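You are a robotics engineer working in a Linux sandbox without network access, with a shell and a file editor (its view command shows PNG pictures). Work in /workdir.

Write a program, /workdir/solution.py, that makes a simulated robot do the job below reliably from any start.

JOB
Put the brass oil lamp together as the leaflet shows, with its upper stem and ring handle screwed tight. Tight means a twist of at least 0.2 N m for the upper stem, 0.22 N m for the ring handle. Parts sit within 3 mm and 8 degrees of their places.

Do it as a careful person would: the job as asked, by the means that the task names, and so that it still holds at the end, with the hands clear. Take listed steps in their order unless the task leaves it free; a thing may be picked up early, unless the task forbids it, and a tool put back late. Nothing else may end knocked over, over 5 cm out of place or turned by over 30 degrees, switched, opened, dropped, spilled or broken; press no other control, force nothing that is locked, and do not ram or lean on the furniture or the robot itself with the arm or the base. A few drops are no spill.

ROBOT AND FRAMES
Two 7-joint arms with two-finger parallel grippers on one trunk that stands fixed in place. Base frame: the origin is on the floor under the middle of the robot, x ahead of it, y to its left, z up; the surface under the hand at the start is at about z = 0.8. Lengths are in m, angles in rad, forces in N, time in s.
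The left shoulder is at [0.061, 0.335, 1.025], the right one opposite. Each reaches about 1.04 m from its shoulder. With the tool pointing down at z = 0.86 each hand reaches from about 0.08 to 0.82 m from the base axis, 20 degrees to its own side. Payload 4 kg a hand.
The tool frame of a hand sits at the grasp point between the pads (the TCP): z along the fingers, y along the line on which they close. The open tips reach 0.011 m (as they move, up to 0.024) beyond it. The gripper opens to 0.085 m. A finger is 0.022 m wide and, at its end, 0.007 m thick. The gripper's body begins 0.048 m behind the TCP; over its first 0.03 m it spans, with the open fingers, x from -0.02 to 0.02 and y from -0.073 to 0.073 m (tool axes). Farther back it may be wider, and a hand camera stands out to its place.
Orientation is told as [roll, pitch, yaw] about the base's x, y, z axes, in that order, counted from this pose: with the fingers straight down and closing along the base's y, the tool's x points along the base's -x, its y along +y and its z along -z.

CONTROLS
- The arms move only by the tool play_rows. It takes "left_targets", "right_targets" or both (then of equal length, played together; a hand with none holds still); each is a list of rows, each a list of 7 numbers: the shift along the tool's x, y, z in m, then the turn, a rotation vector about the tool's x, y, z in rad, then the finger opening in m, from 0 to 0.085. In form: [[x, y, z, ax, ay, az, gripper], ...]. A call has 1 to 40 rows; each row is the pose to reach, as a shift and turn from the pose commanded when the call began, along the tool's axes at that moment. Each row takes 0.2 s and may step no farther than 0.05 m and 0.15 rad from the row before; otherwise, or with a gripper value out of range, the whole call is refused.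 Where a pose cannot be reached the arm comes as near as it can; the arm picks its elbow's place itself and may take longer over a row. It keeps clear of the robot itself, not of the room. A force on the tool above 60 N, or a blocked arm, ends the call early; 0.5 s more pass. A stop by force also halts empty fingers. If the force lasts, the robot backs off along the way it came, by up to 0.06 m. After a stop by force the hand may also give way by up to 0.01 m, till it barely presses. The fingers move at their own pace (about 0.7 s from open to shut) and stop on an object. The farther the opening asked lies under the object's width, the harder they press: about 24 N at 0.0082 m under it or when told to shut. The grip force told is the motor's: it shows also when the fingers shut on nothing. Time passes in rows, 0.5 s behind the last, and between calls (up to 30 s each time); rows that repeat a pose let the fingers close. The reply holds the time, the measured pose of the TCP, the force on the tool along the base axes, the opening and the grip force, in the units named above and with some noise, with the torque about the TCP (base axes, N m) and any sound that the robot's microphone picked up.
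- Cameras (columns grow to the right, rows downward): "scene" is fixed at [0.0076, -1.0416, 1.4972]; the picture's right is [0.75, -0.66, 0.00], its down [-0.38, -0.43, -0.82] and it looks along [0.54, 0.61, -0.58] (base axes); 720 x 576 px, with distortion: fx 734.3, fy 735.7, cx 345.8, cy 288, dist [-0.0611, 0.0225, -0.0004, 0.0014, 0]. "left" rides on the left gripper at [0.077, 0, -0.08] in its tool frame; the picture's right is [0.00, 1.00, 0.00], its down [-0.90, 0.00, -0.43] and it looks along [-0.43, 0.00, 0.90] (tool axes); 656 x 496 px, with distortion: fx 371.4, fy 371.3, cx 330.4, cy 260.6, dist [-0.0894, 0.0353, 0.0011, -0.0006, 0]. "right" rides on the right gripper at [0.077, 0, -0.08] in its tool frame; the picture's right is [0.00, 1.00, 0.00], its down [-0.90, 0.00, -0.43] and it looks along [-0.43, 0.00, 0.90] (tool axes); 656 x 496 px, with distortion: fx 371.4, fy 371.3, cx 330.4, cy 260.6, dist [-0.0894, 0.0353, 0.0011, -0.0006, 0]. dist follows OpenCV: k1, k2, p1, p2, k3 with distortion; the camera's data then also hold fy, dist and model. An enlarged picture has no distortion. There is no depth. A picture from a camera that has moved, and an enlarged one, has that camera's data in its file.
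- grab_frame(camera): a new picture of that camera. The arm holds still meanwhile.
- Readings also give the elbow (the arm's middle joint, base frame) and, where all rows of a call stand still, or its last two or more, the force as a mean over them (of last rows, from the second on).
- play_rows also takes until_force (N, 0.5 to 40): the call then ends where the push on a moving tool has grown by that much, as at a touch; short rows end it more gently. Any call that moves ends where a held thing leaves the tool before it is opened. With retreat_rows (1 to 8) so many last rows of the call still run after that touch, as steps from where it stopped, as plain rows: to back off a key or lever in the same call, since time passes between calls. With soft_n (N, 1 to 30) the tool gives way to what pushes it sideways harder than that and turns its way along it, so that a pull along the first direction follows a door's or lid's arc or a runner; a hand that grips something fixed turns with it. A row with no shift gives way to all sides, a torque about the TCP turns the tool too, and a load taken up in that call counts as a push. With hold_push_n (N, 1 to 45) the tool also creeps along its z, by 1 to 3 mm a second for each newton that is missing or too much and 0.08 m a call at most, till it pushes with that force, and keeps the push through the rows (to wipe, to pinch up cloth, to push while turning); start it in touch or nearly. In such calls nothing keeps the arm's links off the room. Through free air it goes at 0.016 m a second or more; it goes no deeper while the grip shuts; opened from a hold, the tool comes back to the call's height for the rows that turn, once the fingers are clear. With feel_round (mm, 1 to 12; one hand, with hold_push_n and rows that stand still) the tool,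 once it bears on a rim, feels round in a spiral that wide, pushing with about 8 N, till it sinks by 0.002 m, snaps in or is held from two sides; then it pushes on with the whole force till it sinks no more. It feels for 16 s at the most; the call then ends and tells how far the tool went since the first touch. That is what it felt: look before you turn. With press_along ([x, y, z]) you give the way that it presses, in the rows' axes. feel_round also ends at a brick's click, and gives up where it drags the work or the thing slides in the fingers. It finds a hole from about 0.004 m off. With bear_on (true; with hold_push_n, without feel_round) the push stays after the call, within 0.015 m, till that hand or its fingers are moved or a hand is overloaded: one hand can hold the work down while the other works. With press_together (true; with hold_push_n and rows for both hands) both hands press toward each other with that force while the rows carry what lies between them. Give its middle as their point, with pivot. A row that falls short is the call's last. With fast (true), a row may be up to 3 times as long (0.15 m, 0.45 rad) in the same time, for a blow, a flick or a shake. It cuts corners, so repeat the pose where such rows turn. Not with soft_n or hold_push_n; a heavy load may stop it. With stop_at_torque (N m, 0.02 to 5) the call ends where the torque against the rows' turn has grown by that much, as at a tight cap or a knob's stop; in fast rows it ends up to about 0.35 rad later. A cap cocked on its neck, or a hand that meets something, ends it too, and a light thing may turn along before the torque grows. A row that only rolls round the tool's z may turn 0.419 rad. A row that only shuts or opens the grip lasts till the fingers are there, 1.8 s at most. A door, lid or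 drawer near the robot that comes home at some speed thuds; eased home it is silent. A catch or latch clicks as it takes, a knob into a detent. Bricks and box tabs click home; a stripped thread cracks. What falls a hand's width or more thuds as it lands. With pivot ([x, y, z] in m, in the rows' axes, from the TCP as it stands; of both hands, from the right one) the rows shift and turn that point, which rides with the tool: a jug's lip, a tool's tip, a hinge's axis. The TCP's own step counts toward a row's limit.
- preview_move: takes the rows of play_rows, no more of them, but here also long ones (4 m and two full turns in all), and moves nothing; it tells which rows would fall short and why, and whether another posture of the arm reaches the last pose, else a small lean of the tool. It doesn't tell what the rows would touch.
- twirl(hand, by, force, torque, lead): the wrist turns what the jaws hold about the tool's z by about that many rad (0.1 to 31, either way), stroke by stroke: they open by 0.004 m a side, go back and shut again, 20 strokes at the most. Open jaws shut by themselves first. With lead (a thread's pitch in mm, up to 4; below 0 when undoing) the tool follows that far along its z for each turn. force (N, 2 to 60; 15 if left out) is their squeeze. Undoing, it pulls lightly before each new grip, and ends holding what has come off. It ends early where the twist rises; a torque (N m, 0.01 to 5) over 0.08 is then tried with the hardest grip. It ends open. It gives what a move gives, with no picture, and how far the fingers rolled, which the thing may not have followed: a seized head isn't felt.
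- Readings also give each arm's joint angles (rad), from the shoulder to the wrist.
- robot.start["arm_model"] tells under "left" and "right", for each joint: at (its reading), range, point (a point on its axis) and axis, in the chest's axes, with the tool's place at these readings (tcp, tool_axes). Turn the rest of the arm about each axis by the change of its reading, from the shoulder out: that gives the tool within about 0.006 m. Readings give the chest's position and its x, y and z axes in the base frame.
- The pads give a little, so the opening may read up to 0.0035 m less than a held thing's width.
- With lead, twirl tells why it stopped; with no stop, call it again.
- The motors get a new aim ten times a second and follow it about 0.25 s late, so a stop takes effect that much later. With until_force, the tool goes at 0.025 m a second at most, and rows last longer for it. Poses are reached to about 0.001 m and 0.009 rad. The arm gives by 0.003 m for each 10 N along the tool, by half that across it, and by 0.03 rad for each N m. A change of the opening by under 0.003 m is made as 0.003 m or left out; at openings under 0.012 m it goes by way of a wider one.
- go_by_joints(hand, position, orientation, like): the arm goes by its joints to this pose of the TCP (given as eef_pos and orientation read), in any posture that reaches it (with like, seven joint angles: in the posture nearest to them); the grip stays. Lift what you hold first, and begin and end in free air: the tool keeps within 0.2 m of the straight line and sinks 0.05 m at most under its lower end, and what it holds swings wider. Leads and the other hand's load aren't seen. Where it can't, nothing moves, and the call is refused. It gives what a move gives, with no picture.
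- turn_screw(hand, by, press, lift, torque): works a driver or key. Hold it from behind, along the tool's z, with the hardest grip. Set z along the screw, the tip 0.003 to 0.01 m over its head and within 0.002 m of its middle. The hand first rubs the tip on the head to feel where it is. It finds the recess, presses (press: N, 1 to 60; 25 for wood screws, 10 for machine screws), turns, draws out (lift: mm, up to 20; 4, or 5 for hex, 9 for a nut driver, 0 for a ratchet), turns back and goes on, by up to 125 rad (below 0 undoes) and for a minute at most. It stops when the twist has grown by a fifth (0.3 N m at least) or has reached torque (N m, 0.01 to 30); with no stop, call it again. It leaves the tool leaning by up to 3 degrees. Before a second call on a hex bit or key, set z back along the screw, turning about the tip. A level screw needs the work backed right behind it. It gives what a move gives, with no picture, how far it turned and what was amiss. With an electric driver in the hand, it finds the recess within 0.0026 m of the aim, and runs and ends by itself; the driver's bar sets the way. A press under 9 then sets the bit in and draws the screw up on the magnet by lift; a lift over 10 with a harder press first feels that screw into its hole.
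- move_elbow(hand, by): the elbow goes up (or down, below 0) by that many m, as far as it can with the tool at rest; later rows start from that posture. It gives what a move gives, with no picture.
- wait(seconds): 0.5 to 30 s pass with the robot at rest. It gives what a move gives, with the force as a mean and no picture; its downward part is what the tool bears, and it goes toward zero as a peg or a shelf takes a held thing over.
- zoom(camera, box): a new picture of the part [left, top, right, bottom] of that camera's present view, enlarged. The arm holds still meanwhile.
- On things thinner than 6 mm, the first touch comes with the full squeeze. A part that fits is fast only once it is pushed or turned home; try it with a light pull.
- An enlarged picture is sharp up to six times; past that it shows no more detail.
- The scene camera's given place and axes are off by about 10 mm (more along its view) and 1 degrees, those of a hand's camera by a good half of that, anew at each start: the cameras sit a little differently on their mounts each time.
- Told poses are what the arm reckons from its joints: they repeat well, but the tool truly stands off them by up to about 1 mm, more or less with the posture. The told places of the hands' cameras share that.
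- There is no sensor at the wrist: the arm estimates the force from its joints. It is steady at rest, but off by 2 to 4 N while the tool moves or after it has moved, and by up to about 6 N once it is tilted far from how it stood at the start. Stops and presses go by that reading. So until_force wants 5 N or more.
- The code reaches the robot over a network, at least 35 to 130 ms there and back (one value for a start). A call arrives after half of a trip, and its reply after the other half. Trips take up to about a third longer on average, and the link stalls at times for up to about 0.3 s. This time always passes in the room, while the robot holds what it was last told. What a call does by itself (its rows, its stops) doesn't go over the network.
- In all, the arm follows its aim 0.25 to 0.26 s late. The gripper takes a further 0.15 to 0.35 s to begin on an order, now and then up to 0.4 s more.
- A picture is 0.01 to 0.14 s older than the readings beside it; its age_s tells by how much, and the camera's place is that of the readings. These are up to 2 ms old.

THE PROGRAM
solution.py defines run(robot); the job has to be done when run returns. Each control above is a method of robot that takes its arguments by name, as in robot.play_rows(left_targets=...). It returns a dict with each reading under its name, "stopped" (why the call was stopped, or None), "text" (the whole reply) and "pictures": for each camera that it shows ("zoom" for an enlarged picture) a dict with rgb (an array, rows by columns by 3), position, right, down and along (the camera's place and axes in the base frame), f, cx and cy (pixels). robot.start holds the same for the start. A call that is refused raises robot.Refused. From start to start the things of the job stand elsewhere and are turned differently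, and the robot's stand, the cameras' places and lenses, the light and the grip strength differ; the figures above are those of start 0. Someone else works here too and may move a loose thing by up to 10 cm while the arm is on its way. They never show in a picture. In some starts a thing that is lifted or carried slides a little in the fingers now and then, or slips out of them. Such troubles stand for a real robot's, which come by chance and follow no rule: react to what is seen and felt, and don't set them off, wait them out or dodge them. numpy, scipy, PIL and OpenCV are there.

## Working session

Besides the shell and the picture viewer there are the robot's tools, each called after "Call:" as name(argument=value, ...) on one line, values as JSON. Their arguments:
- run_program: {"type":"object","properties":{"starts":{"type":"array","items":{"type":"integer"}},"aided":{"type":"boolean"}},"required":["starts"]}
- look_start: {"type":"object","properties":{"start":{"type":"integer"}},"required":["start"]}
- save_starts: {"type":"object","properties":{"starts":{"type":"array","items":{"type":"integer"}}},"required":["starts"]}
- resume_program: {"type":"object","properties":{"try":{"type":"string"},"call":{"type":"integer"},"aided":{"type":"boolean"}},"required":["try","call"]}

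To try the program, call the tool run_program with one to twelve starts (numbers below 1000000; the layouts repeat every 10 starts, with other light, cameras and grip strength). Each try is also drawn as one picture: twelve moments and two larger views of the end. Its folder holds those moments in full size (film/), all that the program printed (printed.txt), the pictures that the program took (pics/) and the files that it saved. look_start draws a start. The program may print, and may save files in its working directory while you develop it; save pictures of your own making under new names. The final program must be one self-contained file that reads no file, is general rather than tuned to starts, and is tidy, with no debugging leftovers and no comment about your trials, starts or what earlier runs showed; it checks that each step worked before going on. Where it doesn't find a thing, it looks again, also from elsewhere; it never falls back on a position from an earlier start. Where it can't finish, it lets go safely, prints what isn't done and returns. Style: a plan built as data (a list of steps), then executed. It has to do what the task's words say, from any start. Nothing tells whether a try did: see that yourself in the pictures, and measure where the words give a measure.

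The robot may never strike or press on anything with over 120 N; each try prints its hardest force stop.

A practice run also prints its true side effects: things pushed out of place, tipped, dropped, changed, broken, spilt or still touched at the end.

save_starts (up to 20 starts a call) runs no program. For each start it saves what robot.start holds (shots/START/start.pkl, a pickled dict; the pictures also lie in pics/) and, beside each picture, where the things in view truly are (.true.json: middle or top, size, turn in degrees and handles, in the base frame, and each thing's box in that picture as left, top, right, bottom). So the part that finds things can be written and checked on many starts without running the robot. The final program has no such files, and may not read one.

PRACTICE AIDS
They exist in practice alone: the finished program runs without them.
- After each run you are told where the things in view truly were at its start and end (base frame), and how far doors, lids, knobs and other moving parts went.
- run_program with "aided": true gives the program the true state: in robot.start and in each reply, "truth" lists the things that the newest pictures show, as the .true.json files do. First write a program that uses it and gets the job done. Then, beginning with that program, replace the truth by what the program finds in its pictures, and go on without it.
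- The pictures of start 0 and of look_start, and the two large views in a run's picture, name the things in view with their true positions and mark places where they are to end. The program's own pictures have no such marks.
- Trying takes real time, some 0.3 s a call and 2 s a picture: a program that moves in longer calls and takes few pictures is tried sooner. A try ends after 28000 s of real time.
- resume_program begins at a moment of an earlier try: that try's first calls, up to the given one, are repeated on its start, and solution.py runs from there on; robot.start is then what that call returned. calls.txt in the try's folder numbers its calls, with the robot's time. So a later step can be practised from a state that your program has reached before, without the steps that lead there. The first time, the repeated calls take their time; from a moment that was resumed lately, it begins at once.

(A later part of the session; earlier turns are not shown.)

```bash
cd /workdir; for s in 70 71 72 73 74 75 76 78 79; do echo == $s; grep -E "^# .*(wring|skew|braced|steady)" runs/049_start$s/log.txt | awk '/wring 0.60|skew|braced|steady/' | cut -c1-170; done
```

```text
== 70
# 465 cpu94 steady (1.11 [-0.24 -0.93 -0.26] -0.97 0.04)
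# 472 cpu94 braced 18.00 25.8 [3.  0.3 1.4]
# 518 cpu94 wring 0.60 0.25 True 0.05 twist -0.03 [559.09 -89.17] -0.74 wound 4.06 25.70 25.7
# 521 cpu94 wring 0.60 0.42 True 0.09 twist 0.03 [559.09 -89.17] -0.74 wound 4.07 25.70 25.3
# 621 cpu110 steady (0.90 [ 0.54 -0.46 -0.71] -0.71 0.05)
# 630 cpu111 braced 25.10 25.7 [ 0.8 -1.5  0.1]
# 630 cpu111 skew 4.46
# 674 cpu112 wring 0.60 0.27 True 0.02 twist 0.01 [559.14 -89.17] 0.17 wound 3.97 6.80 25.9
# 677 cpu112 wring 0.60 0.38 True 0.04 twist 0.07 [559.14 -89.17] 0.17 wound 3.98 6.80 25.8
# 682 cpu112 skew -0.10
== 71
# 440 cpu95 steady (1.09 [-0.17 -0.95 -0.26] -0.97 0.04)
# 447 cpu95 braced 17.80 26.2 [-0.5 -1.6  0.4]
# 496 cpu95 wring 0.60 0.25 True 0.01 twist 0.00 [573.22 -34.57] 0.22 wound 4.09 25.50 26.4
# 499 cpu95 wring 0.60 0.42 True 0.22 twist 0.05 [573.22 -34.57] 0.02 wound 4.12 25.50 27.0
# 612 cpu115 steady (0.68 [-0.41 -0.88 -0.26] -0.97 0.03)
# 620 cpu115 braced 11.10 26.5 [-1.  -2.3  0.5]
# 620 cpu115 skew 4.28
# 673 cpu115 wring 0.60 0.27 True 0.11 twist 0.02 [572.67 -34.42] -0.19 wound 4.03 6.70 26.0
# 676 cpu115 wring 0.60 0.38 True 0.29 twist 0.09 [572.67 -34.42] -0.19 wound 4.07 6.70 27.2
# 681 cpu116 skew -0.03
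== 72
# 640 cpu114 steady (1.04 [ 0.01 -0.97 -0.26] -0.97 0.04)
# 647 cpu114 braced 18.00 33.6 [-2.2 -2.7 -0.4]
# 693 cpu114 wring 0.60 0.25 True 0.00 twist 0.03 [594.86 -38.56] 0.12 wound 4.07 25.80 33.4
# 696 cpu115 wring 0.60 0.42 False 0.59 twist 0.39 [594.86 -38.56] 0.12 wound 4.17 26.90 33.6
# 699 cpu115 wring 0.60 0.25 True 0.01 twist -0.09 [594.86 -38.56] -0.08 wound 4.17 26.90 33.4
# 885 cpu140 steady (0.31 [ 0.1  -0.96 -0.26] -0.97 0.05)
# 892 cpu140 braced 25.20 33.6 [-3.3 -3.4  0.7]
# 892 cpu140 skew 4.27
# 940 cpu141 wring 0.60 0.27 True 0.02 twist 0.02 [595.11 -38.41] 0.22 wound 3.98 6.80 33.6
# 943 cpu141 wring 0.60 0.38 True 0.03 twist 0.04 [595.11 -38.41] 0.22 wound 3.98 6.80 33.6
# 959 cpu143 skew 1.03
== 73
# 584 cpu111 steady (1.12 [-0.25 -0.93 -0.26] -0.97 0.04)
# 591 cpu111 braced 17.80 25.0 [-0.7  4.9  2.1]
# 640 cpu112 wring 0.60 0.25 True 0.03 twist -0.10 [523.22  20.85] -0.09 wound 4.01 25.50 24.9
# 643 cpu112 wring 0.60 0.42 False 0.60 twist 0.20 [523.22  20.85] -0.19 wound 4.10 26.90 24.3
# 651 cpu112 wring 0.60 0.25 True 0.01 twist 0.12 [523.22  20.85] -0.09 wound 4.19 25.50 25.6
# 654 cpu112 wring 0.60 0.42 False 0.60 twist -0.03 [523.22  20.85] -0.09 wound 4.28 25.90 24.4
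# 657 cpu112 wring 0.60 0.25 True 0.14 twist -0.03 [523.22  20.85] -0.19 wound 4.31 25.50 24.6
# 1065 cpu168 steady (1.22 [ 0.56  0.66 -0.5 ] -0.87 0.03)
# 1076 cpu169 braced 11.20 25.6 [ 1.1 -1.5 -2.2]
# 1076 cpu169 skew 1.93
# 1123 cpu169 wring 0.60 0.27 True 0.05 twist 0.01 [523.33  20.9 ] -0.37 wound 4.05 6.60 24.8
# 1126 cpu169 wring 0.60 0.38 True 0.08 twist 0.07 [523.33  20.9 ] -0.37 wound 4.06 6.60 25.3
# 1131 cpu170 skew -0.09
== 74
# 427 cpu92 steady (1.10 [ 0.   -0.97 -0.26] -0.97 0.04)
# 435 cpu92 braced 18.00 24.7 [1.2 0.1 0. ]
# 481 cpu92 wring 0.60 0.25 True 0.09 twist -0.03 [608.84 -88.92] -0.19 wound 4.09 25.20 25.1
# 484 cpu92 wring 0.60 0.42 True 0.04 twist 0.02 [608.84 -88.92] -0.19 wound 4.09 25.20 24.3
# 648 cpu115 steady (0.73 [-0.43 -0.87 -0.26] -0.97 0.03)
# 657 cpu115 braced 11.20 24.5 [ 1.2  0.9 -1.4]
# 657 cpu115 skew 4.71
# 704 cpu116 wring 0.60 0.27 True 0.02 twist 0.55 [608.64 -88.72] -0.57 wound 4.01 8.80 24.6
# 707 cpu116 wring 0.60 0.38 True 0.35 twist 0.60 [608.64 -88.72] -0.47 wound 4.07 13.30 24.9
# 712 cpu117 skew -2.30
== 75
# 439 cpu99 steady (1.03 [0.29 0.96 0.  ] 1.00 0.04)
# 449 cpu100 braced 17.80 26.0 [-0.7 -6.5 -2.6]
# 495 cpu100 wring 0.60 0.25 True 0.04 twist -0.17 [558.88  95.33] -0.14 wound 4.03 25.50 26.1
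# 498 cpu100 wring 0.60 0.42 False 0.59 twist 0.27 [558.88  95.33] -0.24 wound 4.13 25.50 26.1
# 506 cpu100 wring 0.60 0.25 True 0.03 twist 0.01 [558.88  95.33] -1.04 wound 4.15 26.20 24.9
# 509 cpu101 wring 0.60 0.42 False 0.59 twist 0.25 [558.88  95.33] -1.14 wound 4.25 25.50 26.1
# 512 cpu101 wring 0.60 0.25 True 0.00 twist 0.01 [558.88  95.33] -1.04 wound 4.25 25.50 26.0
# 611 cpu115 steady (0.56 [0.24 0.97 0.  ] 1.00 0.03)
# 620 cpu115 braced 10.90 26.2 [-1. -5. -3.]
# 620 cpu115 skew 3.87
# 662 cpu116 wring 0.60 0.27 True 0.06 twist 0.05 [559.08  95.03] 0.89 wound 3.96 6.60 25.0
# 665 cpu116 wring 0.60 0.38 True 0.13 twist 0.17 [559.08  95.03] 0.89 wound 3.98 6.60 25.9
# 670 cpu116 skew -1.02
== 76
# 449 cpu97 steady (0.95 [0.25 0.97 0.  ] 1.00 0.04)
# 459 cpu98 braced 18.00 27.6 [-5.  -4.1 -0.6]
# 508 cpu98 wring 0.60 0.25 True 0.02 twist 0.03 [608.64  68.99] 0.10 wound 4.09 26.00 27.5
# 511 cpu98 wring 0.60 0.42 True 0.07 twist 0.00 [608.64  68.99] 0.10 wound 4.10 26.00 27.9
# 638 cpu126 steady (0.58 [0.21 0.98 0.  ] 1.00 0.03)
# 648 cpu127 braced 11.20 27.5 [-2.1 -3.6  0.1]
# 648 cpu127 skew 4.50
# 698 cpu127 wring 0.60 0.27 True 0.42 twist -0.06 [608.74  69.24] -0.21 wound 4.07 6.50 27.8
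# 701 cpu127 wring 0.60 0.38 True 0.11 twist 0.08 [608.74  69.24] -0.21 wound 4.09 6.80 27.6
# 706 cpu128 skew -1.38
== 78
# 484 cpu92 steady (0.98 [0.27 0.96 0.  ] 1.00 0.04)
# 493 cpu93 braced 18.00 35.8 [-1.9 -1.4  1.4]
# 539 cpu93 wring 0.60 0.25 True 0.08 twist -0.23 [606.99 119.08] 0.41 wound 4.03 25.60 35.7
# 542 cpu93 wring 0.60 0.42 True 0.15 twist -0.06 [606.99 119.08] 0.31 wound 4.05 25.60 35.9
# 645 cpu111 steady (0.55 [ 0.19  0.98 -0.  ] 1.00 0.03)
# 654 cpu111 braced 10.80 36.3 [-1.8 -2.3  1.7]
# 654 cpu111 skew 4.13
# 703 cpu111 wring 0.60 0.27 True 0.02 twist -0.03 [607.09 118.93] 0.77 wound 4.06 6.80 35.8
# 706 cpu112 wring 0.60 0.38 True 0.08 twist 0.00 [607.09 118.93] 0.77 wound 4.07 6.80 35.7
# 711 cpu112 skew -0.91
== 79
# 503 cpu102 steady (1.09 [ 0.16  0.99 -0.  ] 1.00 0.04)
# 512 cpu103 braced 17.60 35.1 [ 0.3 -2.6  1.8]
# 558 cpu103 wring 0.60 0.25 True 0.01 twist -0.12 [560.25  69.42] 0.35 wound 4.12 25.50 34.1
# 561 cpu103 wring 0.60 0.42 True 0.02 twist -0.14 [560.25  69.42] 0.45 wound 4.13 25.50 35.2
# 689 cpu125 steady (0.59 [ 0.42  0.91 -0.  ] 1.00 0.03)
# 698 cpu126 braced 10.80 34.8 [ 0.6 -1.5  0.5]
# 698 cpu126 skew 3.97
# 748 cpu127 wring 0.60 0.27 True 0.05 twist 0.00 [560.1   69.17] 0.12 wound 3.97 6.80 34.7
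# 751 cpu127 wring 0.60 0.38 True 0.05 twist 0.02 [560.1   69.17] 0.12 wound 3.98 6.80 34.4
# 756 cpu127 skew 0.19
```

```bash
cd /workdir && cat lg.sh; ./lg.sh 049_start77 "check |slid |line up|over |entry|slide " | cut -c1-210 | head -150
```

```text
#!/bin/bash
# lg.sh RUN [pattern to drop]: the notes of a run
grep -E '^#|TEXT|^R' /workdir/runs/$1/log.txt | grep -v "rated\|check wick\|brassiness${2:+\|$2}" | sed 's/ cpu[0-9]*//; s/  */ /g' | cut -c1-${W:-190}
# 74 pads left 0.74 [-0.38 -0.43 0.03]
# 74 pads right 0.72 [-0.07 1.18 1.28]
# 74 pads left 0.74 [-0.02 -0.01 -0.01]
# 74 pads right 0.72 [-0.01 0.02 0.02]
# 74 sites 17 (lamp foot oil font drip pan shade bar lamp shade lamp shade font lid upper stem ring handle baluster brass bead fluted collar wick holder wick holder wick holder wick holder)
# 147 CHECKPOINT survey
# 147 spot [586.02 20. 800.42] [649.47 -16.97 800.15] (0.00 0.50)
# 147 plan wick holder 24 4 right 8.70 w16 | tilt 30 az 81 camz -0.50 open 34 c 0.53 | tilt 60 az 75 camz 0.87 open 34 c 6.52
# 147 plan wick holder 1 4 right 8.70 w16 | tilt 30 az 81 camz -0.50 open 34 c 0.53 | tilt 60 az 75 camz 0.87 open 34 c 6.52
# 154 pick wick holder right [0.86] [110.] [-0.34 -1.99 -0.02] -0.00
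# 157 gripped 16.10 15.80 21.0
R go_by_joints r {'position': [0.581, -0.191, 0.907]} REFUSED it found no way there; nothing moved
# 166 sites 1 (wick holder)
# 175 plan lamp foot 24 1 right 0.28 w8 | tilt 35 az 50 camz 0.57 open 26 c 0.11 | tilt 35 az 60 camz 0.57 open 26 c 0.13
# 179 pick lamp foot right [0.91] [381.] [-0.48 -0.78 0.01] 0.00
# 182 gripped 8.00 7.80 20.7
# 184 SETBACK stand the lamp foot the right arm fell short
# 184 CHECKPOINT trouble
# 184 spot [586.02 20. 800.42] [600.04 16.82 848.66] (0.00 0.50)
# 187 SETBACK stand the lamp foot the lamp foot slipped out of the fingers
# 187 CHECKPOINT trouble
# 231 sites 3 (lamp foot wick holder)
# 260 spot [586.02 20. 800.42] [647.11 -3.47 800.88] (0.00 0.50)
# 260 plan lamp foot 24 1 left 0.33 w8 | tilt 35 az -40 camz 0.57 open 26 c 0.14 | tilt 35 az -60 camz 0.57 open 26 c 0.15
# 267 pick lamp foot left [0.88] [392.] [-0.31 -0.15 -0.01] 0.00
# 270 gripped 8.00 7.80 20.7
 TEXT stopped (left hand): the held thing left the tool; the commanded pose is now the measured one
# 272 SETBACK stand the lamp foot the lamp foot slipped out of the fingers
# 272 CHECKPOINT trouble
# 313 sites 3 (lamp foot wick holder)
# 336 spot [591.02 20. 800.42] [591.38 21.67 800.63] (0.00 0.50)
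# 338 slid [-0.66 0.87 0. ]
# 338 check lamp foot [0.89 0.75] [496. 654.] [-0.02 0.02 0.56] [ 0. 0. -0.]
# 338 CHECKPOINT s0
# 338 plan baluster 24 1 left 1.07 w32 | tilt 50 az 50 camz 0.77 open 50 c 0.41 | tilt 50 az -105 camz 0.77 open 50 c 0.40
# 344 pick baluster left [0.82] [203.] [-0.21 -0.91 -0.03] 0.00
# 347 gripped 32.00 32.50 20.4
# 355 line up [ 0.57 -0.58 0. ] [-1.58 0.32 -0.32] (0.85)
# 355 sight baluster [0.81 0.86] [-0.3 -0.48 2.92] [-1.03 -0.64 -1.57] lamp [0.87 0.92] [125. 57.] [ 0.07 -0.05 0.17] 0.00
# 358 line up [-0.19 -0.22 0. ] [-1.33 0.68 -0.95] (0.87)
# 358 sight baluster [0.79 0.86] [0.21 0.03 0.46] [-0.18 0.03 -0.05] lamp [0.85 0.91] [122. 57.] [-0.02 -0.02 0.07] 0.00
# 360 over [ 0.16 -0.38 1.01]
# 361 entry False [-0.04 0.02 -8.59]
# 363 slide False [0.26 0.02 2.71]
# 368 slid [-0.37 0.66 0. ]
# 368 check lamp foot [0.9 0.77] [281. 257.] [0.02 0.01 0.57] [0. 0. 0.]
# 368 check baluster [0.79 0.78] [188. 176.] [-0.4 0.14 -0.92] [-0.3 0.13 -0.75]
# 368 CHECKPOINT s1
# 368 plan drip pan 24 1 left 1.57 w24 | tilt 45 az 5 camz 0.71 open 42 c 0.48 | tilt 45 az -105 camz 0.71 open 42 c 0.73
# 375 pick drip pan left [0.84] [364.] [ 0.95 -1.21 0.07] 0.00
# 378 gripped 23.20 24.20 21.1
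# 386 line up [ 0.75 0.59 -0. ] [-1.78 -0.82 0.34] (0.82)
# 386 sight drip pan [0.68 0.63] [1.27 0.58 0.89] [ 0.01 -0.59 0.15] lamp [0.75 0.85] [ 94. 140.] [ 0.13 0.07 -0.21] -0.00
# 388 over [-0.6 -0.27 -0.65]
# 389 entry False [ 0.1 -0.77 -7.15]
# 390 slide False [-0.3 -1.17 1.75]
# 395 slid [-0.63 0.13 -0. ]
# 395 check lamp foot [0.75 0.7 ] [140. 291.] [-0.01 -0.02 -0.2 ] [0. 0. 0.]
# 395 check drip pan [0.83 0.72] [320. 400.] [-0.09 0.37 0.28] [-0.29 -0.31 -0.4 ]
# 395 CHECKPOINT s2
# 395 plan brass bead 48 1 left 1.87 w27 | tilt 45 az -115 camz 0.71 open 45 c 0.63 | tilt 45 az -105 camz 0.71 open 45 c 1.05
# 400 pick brass bead left [0.78] [149.] [0.54 0.47 0.03] 0.00
# 403 gripped 27.10 27.00 20.3
# 410 line up [ 0.14 -0.78 0. ] [-1.26 1.23 -0.42] (0.81 0.83)
# 410 sight brass bead [0.77 0.92] [-0.31 0.28 0.06] [-0. 0.97 0.14] lamp [0.83 0.92] [111. 59.] [ 0.22 -0.21 0.27] 0.00
# 412 over [0.03 0.32 1.07]
# 413 entry False [ 0.13 -0.28 -8.23]
# 414 slide False [-0.07 -0.28 2.17]
# 419 slid [-0.44 0.65 0. ]
# 419 check lamp foot [0.62 0.86] [32. 86.] [0.03 0.04 0.22] [ 0. 0. -0.]
# 419 check brass bead [0.8 0.77] [108. 102.] [-0.61 -0.43 -0.2 ] [0.19 0.21 0.05]
# 419 CHECKPOINT s3
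# 419 plan oil font 4 1 left 0.37 w55 | tilt 25 az -90 camz 0.42 open 73 c 0.11 | tilt 25 az -75 camz 0.42 open 73 c 0.09
# 423 pick oil font left [0.66] [972.] [ 0.02 0.56 -0.03] 0.03
# 426 gripped 56.80 55.40 21.0
# 433 line up [ 0.14 -0.55 -0. ] [-0.49 2.1 0.22] (0.73 0.80)
# 433 sight oil font [0.65 0.55] [-0.93 0.13 -0.52] [ 0.11 -0.15 0.02] lamp [0.7 0.83] [ 24. 107.] [0.45 0.2 0. ] -0.00
# 435 over [-0. 0.88 0.55]
# 436 entry False [-0.1 -0.62 -8.35]
# 437 slide False [-0.2 -0.12 1.75]
# 442 slid [-0.9 0.48 -0. ]
# 442 check lamp foot [0.58 0.69] [ 25. 205.] [ 0.05 -0.01 0.11] [ 0. -0. 0.]
# 442 check oil font [0.67 0.56] [871. 734.] [-0.13 0.04 -0.86] [-0. 0. 0.11]
# 442 CHECKPOINT s4
# 442 plan wick holder 24 1 left 2.11 w16 | tilt 5 az -55 camz 0.09 open 34 c 0.15 | tilt 5 az -75 camz 0.09 open 34 c 0.52
# 447 pick wick holder left [0.77] [91.] [ 0.36 -0.12 0. ] 0.00
# 450 gripped 16.10 15.80 20.5
# 457 sight wick holder [0.82 0.71] [ 0.52 0.71 -0.34] [-0.13 -0.57 0.03] lamp [0.67 0.8 ] [269. 234.] [ 0.14 -0.7 -0.43] 0.16
# 459 over [-0.19 0.28 0.7 ]
# 460 entry False [ 0.31 -0.22 -8.5 ]
# 461 slide False [ 0.31 -0.12 2.2 ]
# 466 slid [-0.39 0.22 -0. ]
# 466 check oil font [0.61 0.72] [193. 264.] [-0.03 -0. 0.02] [ 0. -0. -0.24]
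# 466 CHECKPOINT s5
# 466 plan wick holder 24 1 left 2.42 w16 | tilt 20 az -69 camz 0.34 open 34 c 0.20 | tilt 20 az -75 camz 0.34 open 34 c 1.03
# 470 pick wick holder left [0.69] [87.] [ 1.09 -0.01 0.01] -0.00
# 473 gripped 16.10 15.80 20.9
# 480 sight wick holder [0.74 0.78] [-0.15 0.32 0.05] [0.03 1.71 0.04] lamp [0.59 0.73] [393. 315.] [ 0.73 0.05 -0.08] -0.02
# 482 over [0.67 0.44 0.07]
# 483 entry False [ 0.27 -0.06 -8.23]
# 484 slide False [-0.33 -0.06 2.97]
# 489 slid [-0.47 0.65 -0. ]
# 489 check oil font [0.58 0.55] [581. 654.] [-0. 0.01 -0.02] [-0. -0. 0.59]
# 489 CHECKPOINT s6
# 489 plan wick holder 24 1 right 3.37 w16 | tilt 5 az 76 camz -0.09 open 34 c 0.57 | tilt 85 az 76 camz 1.00 open 34 c 0.93
# 495 pick wick holder right [0.] [109.] [0.04 0.03 0. ] 0.03
# 495 SETBACK mount the wick holder the wick holder is not where it was
# 495 CHECKPOINT trouble
# 537 sites 2 (wick holder)
# 550 plan wick holder 24 1 right 4.09 w16 | tilt 10 az -119 camz -0.17 open 34 c 0.59 | tilt 100 az 76 camz -0.98 open 34 c 1.63
# 555 pick wick holder right [0.78] [109.] [ 0.82 0.38 -0.01] 0.33
# 558 gripped 16.10 15.80 21.2
R go_by_joints r {'position': [0.557, -0.047, 1.018]} REFUSED it found no way there; nothing moved
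# 567 sight wick holder [0.72 0.74] [-0.86 0.23 1.35] [-0.15 -0.42 0.24] lamp [0.64 0.79] [130. 240.] [ 0.03 -0.54 1.22] 0.01
# 569 over [-0.23 0.91 -0.17]
# 570 entry False [ 0.17 0.11 -7.77]
# 571 slide False [-0.43 -0.69 2.63]
# 576 slid [ 0.29 -0.32 -0. ]
# 576 check oil font [0.62 0.49] [722. 515.] [ 0.04 -0.01 0.23] [-0. 0. -0.48]
# 576 CHECKPOINT s7
# 576 plan wick holder 24 1 left 2.32 w16 | tilt 10 az -42 camz 0.17 open 34 c 0.18 | tilt 10 az -45 camz 0.17 open 34 c 0.94
# 582 pick wick holder left [0.83] [91.] [0.38 0.08 0. ] -0.00
# 585 gripped 16.10 15.80 20.8
# 592 sight wick holder [0.77 0.58] [ 0.96 0.31 -0.25] [ 0.12 -0.67 0.08] lamp [0.62 0.76] [441. 130.] [ 0.12 -0.1 -0.82] -0.23
# 594 over [0.52 0.31 1.32]
# 595 entry False [-0.38 0.61 -8.88]
# 596 slide False [ 0.22 -1.09 1.72]
# 601 slid [-0.35 0.66 -0. ]
# 601 check oil font [0.59 0.51] [803. 594.] [-0.01 0.04 -0.09] [-0. -0. -0.46]
# 601 CHECKPOINT s8
# 601 plan font lid 24 1 right 1.53 w20 | tilt 0 az 110 camz -0.00 open 38 c 0.14 | tilt 0 az 162 camz -0.00 open 38 c 0.73
# 608 pick font lid right [0.87] [263.] [-0.87 -0.59 0.03] -0.00
# 611 gripped 19.10 20.00 21.5
# 618 line up [ 0.3 -0.99 -0. ] [ 0.7 -0.76 0.15] (0.64 0.70 0.72)
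# 618 sight font lid [0.84 0.88] [ 0.67 0.03 -0.45] [ 0.03 -0.05 0.05] lamp [0.63 0.77] [47. 81.] [ 0.31 -0.01 -0.66] -0.00
# 620 over [-0.85 0.19 0.17]
# 621 entry False [ 0.05 -0.71 -8.43]
# 622 slide False [ 0.15 -0.11 2.47]
# 627 slid [ 0.01 -0.66 -0. ]
# 627 check lamp foot [0.75 0.85] [ 55. 171.] [-0. 0.04 0.26] [-0. 0. 0.]
# 627 check oil font [0.55 0.56] [470. 419.] [ 0.04 -0.06 -0.21] [ 0. -0. 0.16]
# 627 check font lid [0.65 0.76] [213. 252.] [ 0.1 -0.06 -0.89] [-0.21 0.09 0.45]
# 627 CHECKPOINT s9
# 627 plan upper stem 24 1 None
# 627 plan upper stem 24 4 None
# 627 plan upper stem 1 4 None
# 627 SETBACK mount the upper stem there is no way to bring the upper stem to its place
# 627 CHECKPOINT trouble
# 627 plan upper stem 24 1 None
# 627 plan upper stem 24 4 None
```

View /workdir/runs/049_start77/film.png

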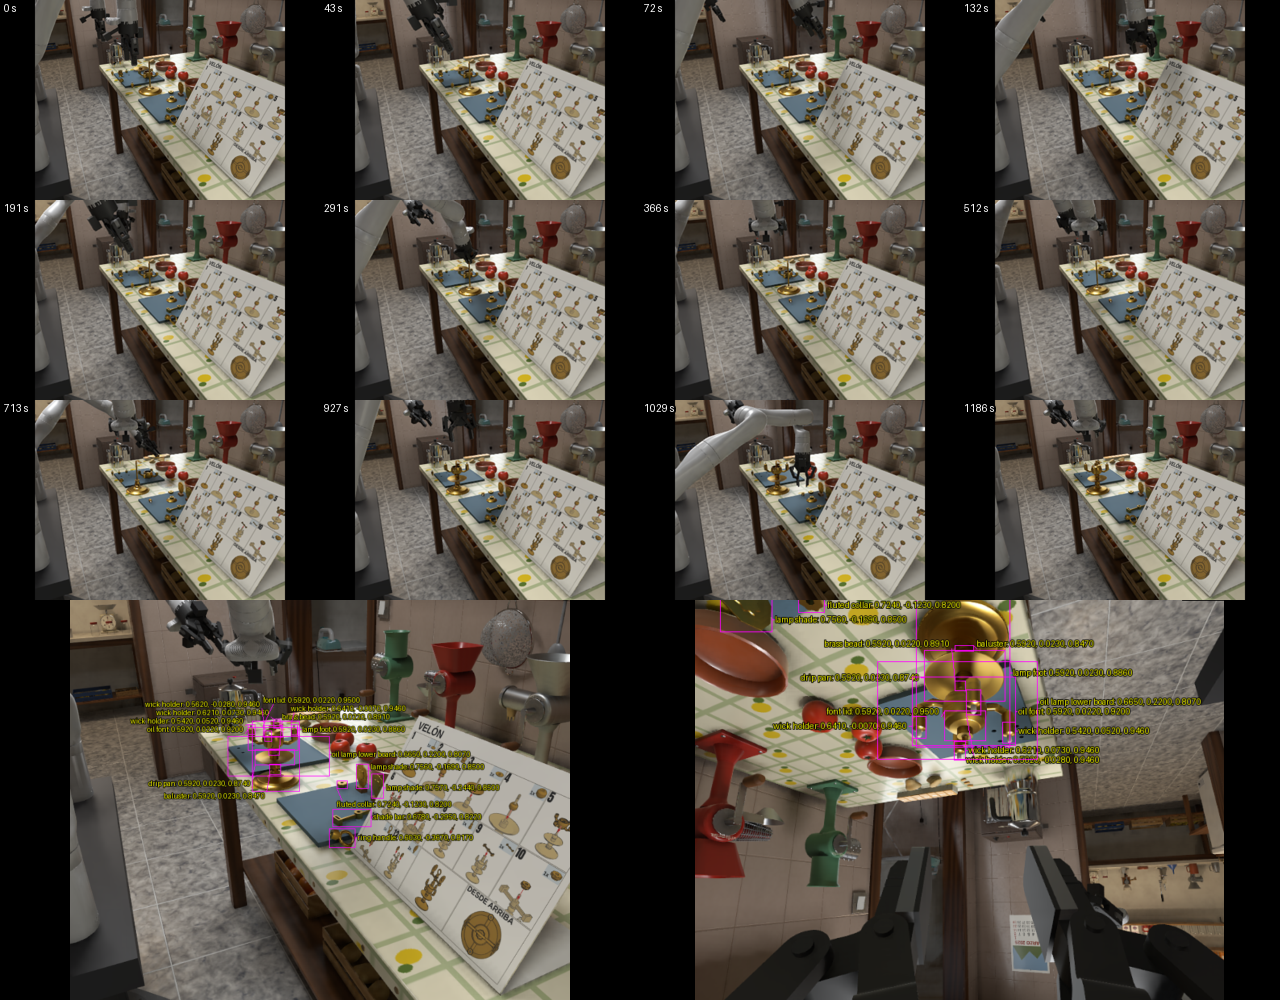

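```bash
cd /workdir && cat src/i_survey.py | sed -n 95,230p; cat > tmp/t66.py <<'EOF'
from dev import *
import dev
import matplotlib
EOF
python3 -c "import matplotlib" 2>&1 | tail -1
```

```text
        return np.array([arms[view.hand].correct(view).T for view in views])

    for reach, scale in ((18, 2 * MM), (5, 0.5 * MM), (4, 0.3 * MM)):
        cameras(x)
        rows = match_marks(views, table + x[18], reach)
        if len(rows) < 100:
            raise Trouble("the table shows too few marks to set the cameras by")
        mark, seen_by = np.unique(rows[:, 0], return_inverse=True)[1], rows[:, 1].astype(int)
        weight = np.ones(len(rows))
        tcps = [(arm, tcp) for arm in arms.values() if reach < 10 and (tcp := grasp_point(arm, views)) is not None]

        def mean(values):
            return (np.bincount(mark, weight * values) / np.bincount(mark, weight))[mark]

        def misses(x):
            T = cameras(x)[seen_by]
            ray = (T[:, :3, :3] @ rows[:, 2:, None])[..., 0]
            at = T[:, :2, 3] + ray[:, :2] * ((table + x[18] - T[:, 2, 3]) / ray[:, 2])[:, None]
            return (at - np.stack([mean(at[:, 0]), mean(at[:, 1])], 1)) / scale

        def errors(x):
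            marks = misses(x) * np.sqrt(0.1 * weight)[:, None]
            return np.concatenate([marks.ravel(), x / spread, *(apply(CAMERA @ arm.mount, tcp) / PAD_ERROR for arm, tcp in tcps)])

        for slack in np.maximum(3 - 0.5 * np.arange(10), 1):
            square = (misses(x) ** 2).sum(1)
            weight = 1 / (1 + (square + mean(square)) / slack ** 2 / 2) ** 2
            error = errors(x)
            J = np.stack([(errors(x + step) - error) / 1e-5 for step in 1e-5 * np.eye(len(x))], 1)
            x = x - np.linalg.solve(J.T @ J, J.T @ error)
        note("calibrated", len(rows), np.median(np.sqrt(square)) * scale / MM)  # dev
    cameras(x)
    return table + x[18]


def balance(arm, views, table, cell=4 * MM):
    """Evens out a camera's brightness and colour cast by the pale ground of the tablecloth."""
    own = [view for view in views if view.hand == arm.hand]
    middle = np.abs(field_points(cell)[..., 0] - 0.71) < 0.19
    colours = np.concatenate([onto_field(view, view.rgb, table, cell)[middle & (onto_field(view, unhidden(view), table, cell) > 0)]
                              for view in own]) + np.float32(1)
    pale = colours[colours[:, 1] > np.percentile(colours[:, 1], 60)]
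    arm.gain = np.float32(CLOTH / np.median(pale / pale[:, 1:2], 0) / np.median(pale[:, 1]))
    for view in own:
        arm.correct(view)


def find_mats(views, table, cell=2 * MM):
    """The blue mats as (shape, pose)."""
    blue = shown = 0
    for view in views:
        r, g, b = np.moveaxis(np.log(cv2.blur(view.rgb, (3, 3)) * view.gain + 12), 2, 0)
        free = unhidden(view)
        blue = blue + onto_field(view, ramp(b - r, 0.12, 0.28).astype(np.float32) * free, table + MAT_THICKNESS, cell)
        shown = shown + onto_field(view, free.astype(np.float32), table + MAT_THICKNESS, cell)
    mask = cv2.morphologyEx((blue > 0.65 * shown + 0.5).astype(np.uint8), cv2.MORPH_OPEN, np.ones((3, 3)))
    labels = ndimage.label(cv2.dilate(mask, np.ones((13, 13))))[0] * mask
    mats = []
    for k in np.nonzero(np.bincount(labels.ravel())[1:] * cell ** 2 > 0.01)[0] + 1:
        middle, size, angle = cv2.minAreaRect((field_points(cell)[labels == k] / MM).astype(np.float32))
        shape = Shape(prism(oblong(size[0] / 2 - 0.5, size[1] / 2 - 0.5), 0, MAT_THICKNESS / MM))
        mats.append((shape, shifted(spin(angle * DEG), (middle[0] * MM, middle[1] * MM, table))))
    return mats


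def stereo_points(a, b):
    """The points of the room that two views, side by side, both show."""
    if (inv(a.T) @ b.T)[0, 3] < 0:
        a, b = b, a
    x = unit(b.eye - a.eye)
    y = unit(np.cross(a.T[:3, 2], x))
    R = np.stack([x, y, np.cross(x, y)], 1)

    def level(view, image):
        return cv2.warpPerspective(image, a.K @ R.T @ view.T[:3, :3] @ np.linalg.inv(view.K), tuple(view.size))

    def detail(view):
        grey = np.log(cv2.GaussianBlur(view.rgb.sum(2, dtype=np.float32), (0, 0), 0.8) + 30)
        return level(view, np.clip(128 + 250 * (grey - cv2.GaussianBlur(grey, (0, 0), 6)), 0, 255).astype(np.uint8))

    matcher = cv2.StereoSGBM_create(4, 112, 7, 400, 3000, 1, 31, 12, 150, 1)
    left, right = (np.pad(detail(view), ((0, 0), (116, 0)), constant_values=128) for view in (a, b))
    shift = matcher.compute(left, right)[:, 116:].astype(np.float32) / 16
    grid = np.moveaxis(np.indices(shift.shape, np.float32)[::-1], 0, -1)
    textured = cv2.blur(np.abs(cv2.Sobel(left[:, 116:], cv2.CV_32F, 1, 0)), (9, 9)) > 22
    in_both = level(a, unhidden(a)) & cv2.remap(level(b, unhidden(b)), grid[..., 0] - shift, grid[..., 1], cv2.INTER_NEAREST)
    known = (shift > 4) & textured & (in_both > 0) & (grid % 2 == 0).all(-1)
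    depth = a.K[0, 0] * np.linalg.norm(b.eye - a.eye) / shift[known]
    return (a.eye + (a.rays(grid[known]) * depth[:, None]) @ R.T).astype(np.float32)


def find_edge(clouds, table):
    """The table's front edge, as the slope and offset of x over y."""
    points = np.concatenate([cloud[np.abs(cloud[:, 2] - table) < 5 * MM] for cloud in clouds])
    bands = np.arange(-0.3, 0.31, 0.1)
    fronts = [np.percentile(np.r_[points[np.abs(points[:, 1] - y) < 0.05, 0], 0.6], 2) for y in bands]
    return tuple(stats.theilslopes(fronts, bands)[:2])


def find_relief(views, clouds, table, cell=0.01):
    """The height of whatever stands on the table, over a grid."""
    shape = (*(FIELD_SIZE / cell).round().astype(int), 40)
    corner = np.r_[FIELD_ORIGIN, table]
    hits, passed = np.zeros((2, *shape), np.int8)
    for points in clouds:
        hits += np.histogramdd(points, shape, np.c_[corner, corner + cell * np.array(shape)])[0] >= 5
    hits = np.where(hits > 0, ndimage.maximum_filter(hits, 3), 0)
    voxels = corner + cell * (np.argwhere(hits) + 0.5)
    for view, points in zip(views, clouds):
        uv, depth = view.project(points)
        nearest = np.full(view.size // 4 + 1, np.inf)
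        np.minimum.at(nearest, tuple((uv[view.inside(uv)] // 4).astype(int).T), depth[view.inside(uv)])
        uv, depth = view.project(voxels)
        behind = ndimage.minimum_filter(nearest, 4)[tuple(np.clip(uv // 4, 0, view.size // 4).astype(int).T)]
        passed[hits > 0] += view.inside(uv) & np.isfinite(behind) & (behind > depth + 0.025)
    solid = hits > 2 * passed
    labels = ndimage.label(ndimage.binary_dilation(solid, np.ones((3, 3, 3))))[0]
    solid &= (np.bincount(labels[solid], minlength=labels.max() + 1) >= 12)[labels]
    return ndimage.grey_closing(np.where(solid.any(2), (39.5 - solid[..., ::-1].argmax(2)) * cell, 0), 3)


def clutter_points(bench, relief, cell=0.01):
    """Points over the things in the relief that are neither mats nor parts of the lamp, and over the unseen backs of high ones."""
    at = np.dstack([field_points(cell) + cell / 2, bench.table + relief])
    tall = at[..., 2] > np.maximum(bench.ground(at, 0.015), bench.table) + 0.018
    parts = cKDTree(np.concatenate([np.empty((0, 3))] + [apply(thing.T, thing.kind.shape.cloud(6 * MM)) for thing in bench.things]))
    tall &= parts.query(at, distance_upper_bound=0.03)[0] > 0.022
    labels = ndimage.label(tall, np.ones((3, 3)))[0]
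    tall &= np.bincount(labels.ravel())[labels] >= 5
    height = np.where(tall, relief + cell / 2, 0)
    height = np.maximum(height, ndimage.maximum_filter1d(height * (height > 0.15), 5, axis=0, origin=2))
    tall = height > 0
    low = np.maximum(ndimage.minimum_filter(height, 3), cell / 2)
    columns = [np.c_[np.tile(spot[:2], (len(z), 1)), bench.table + z]
               for spot, a, b in zip(at[tall], low[tall], height[tall]) for z in [np.arange(b, a - cell / 2, -cell)]]
    return np.concatenate([np.empty((0, 3)), *columns])
ModuleNotFoundError: No module named 'matplotlib'
```

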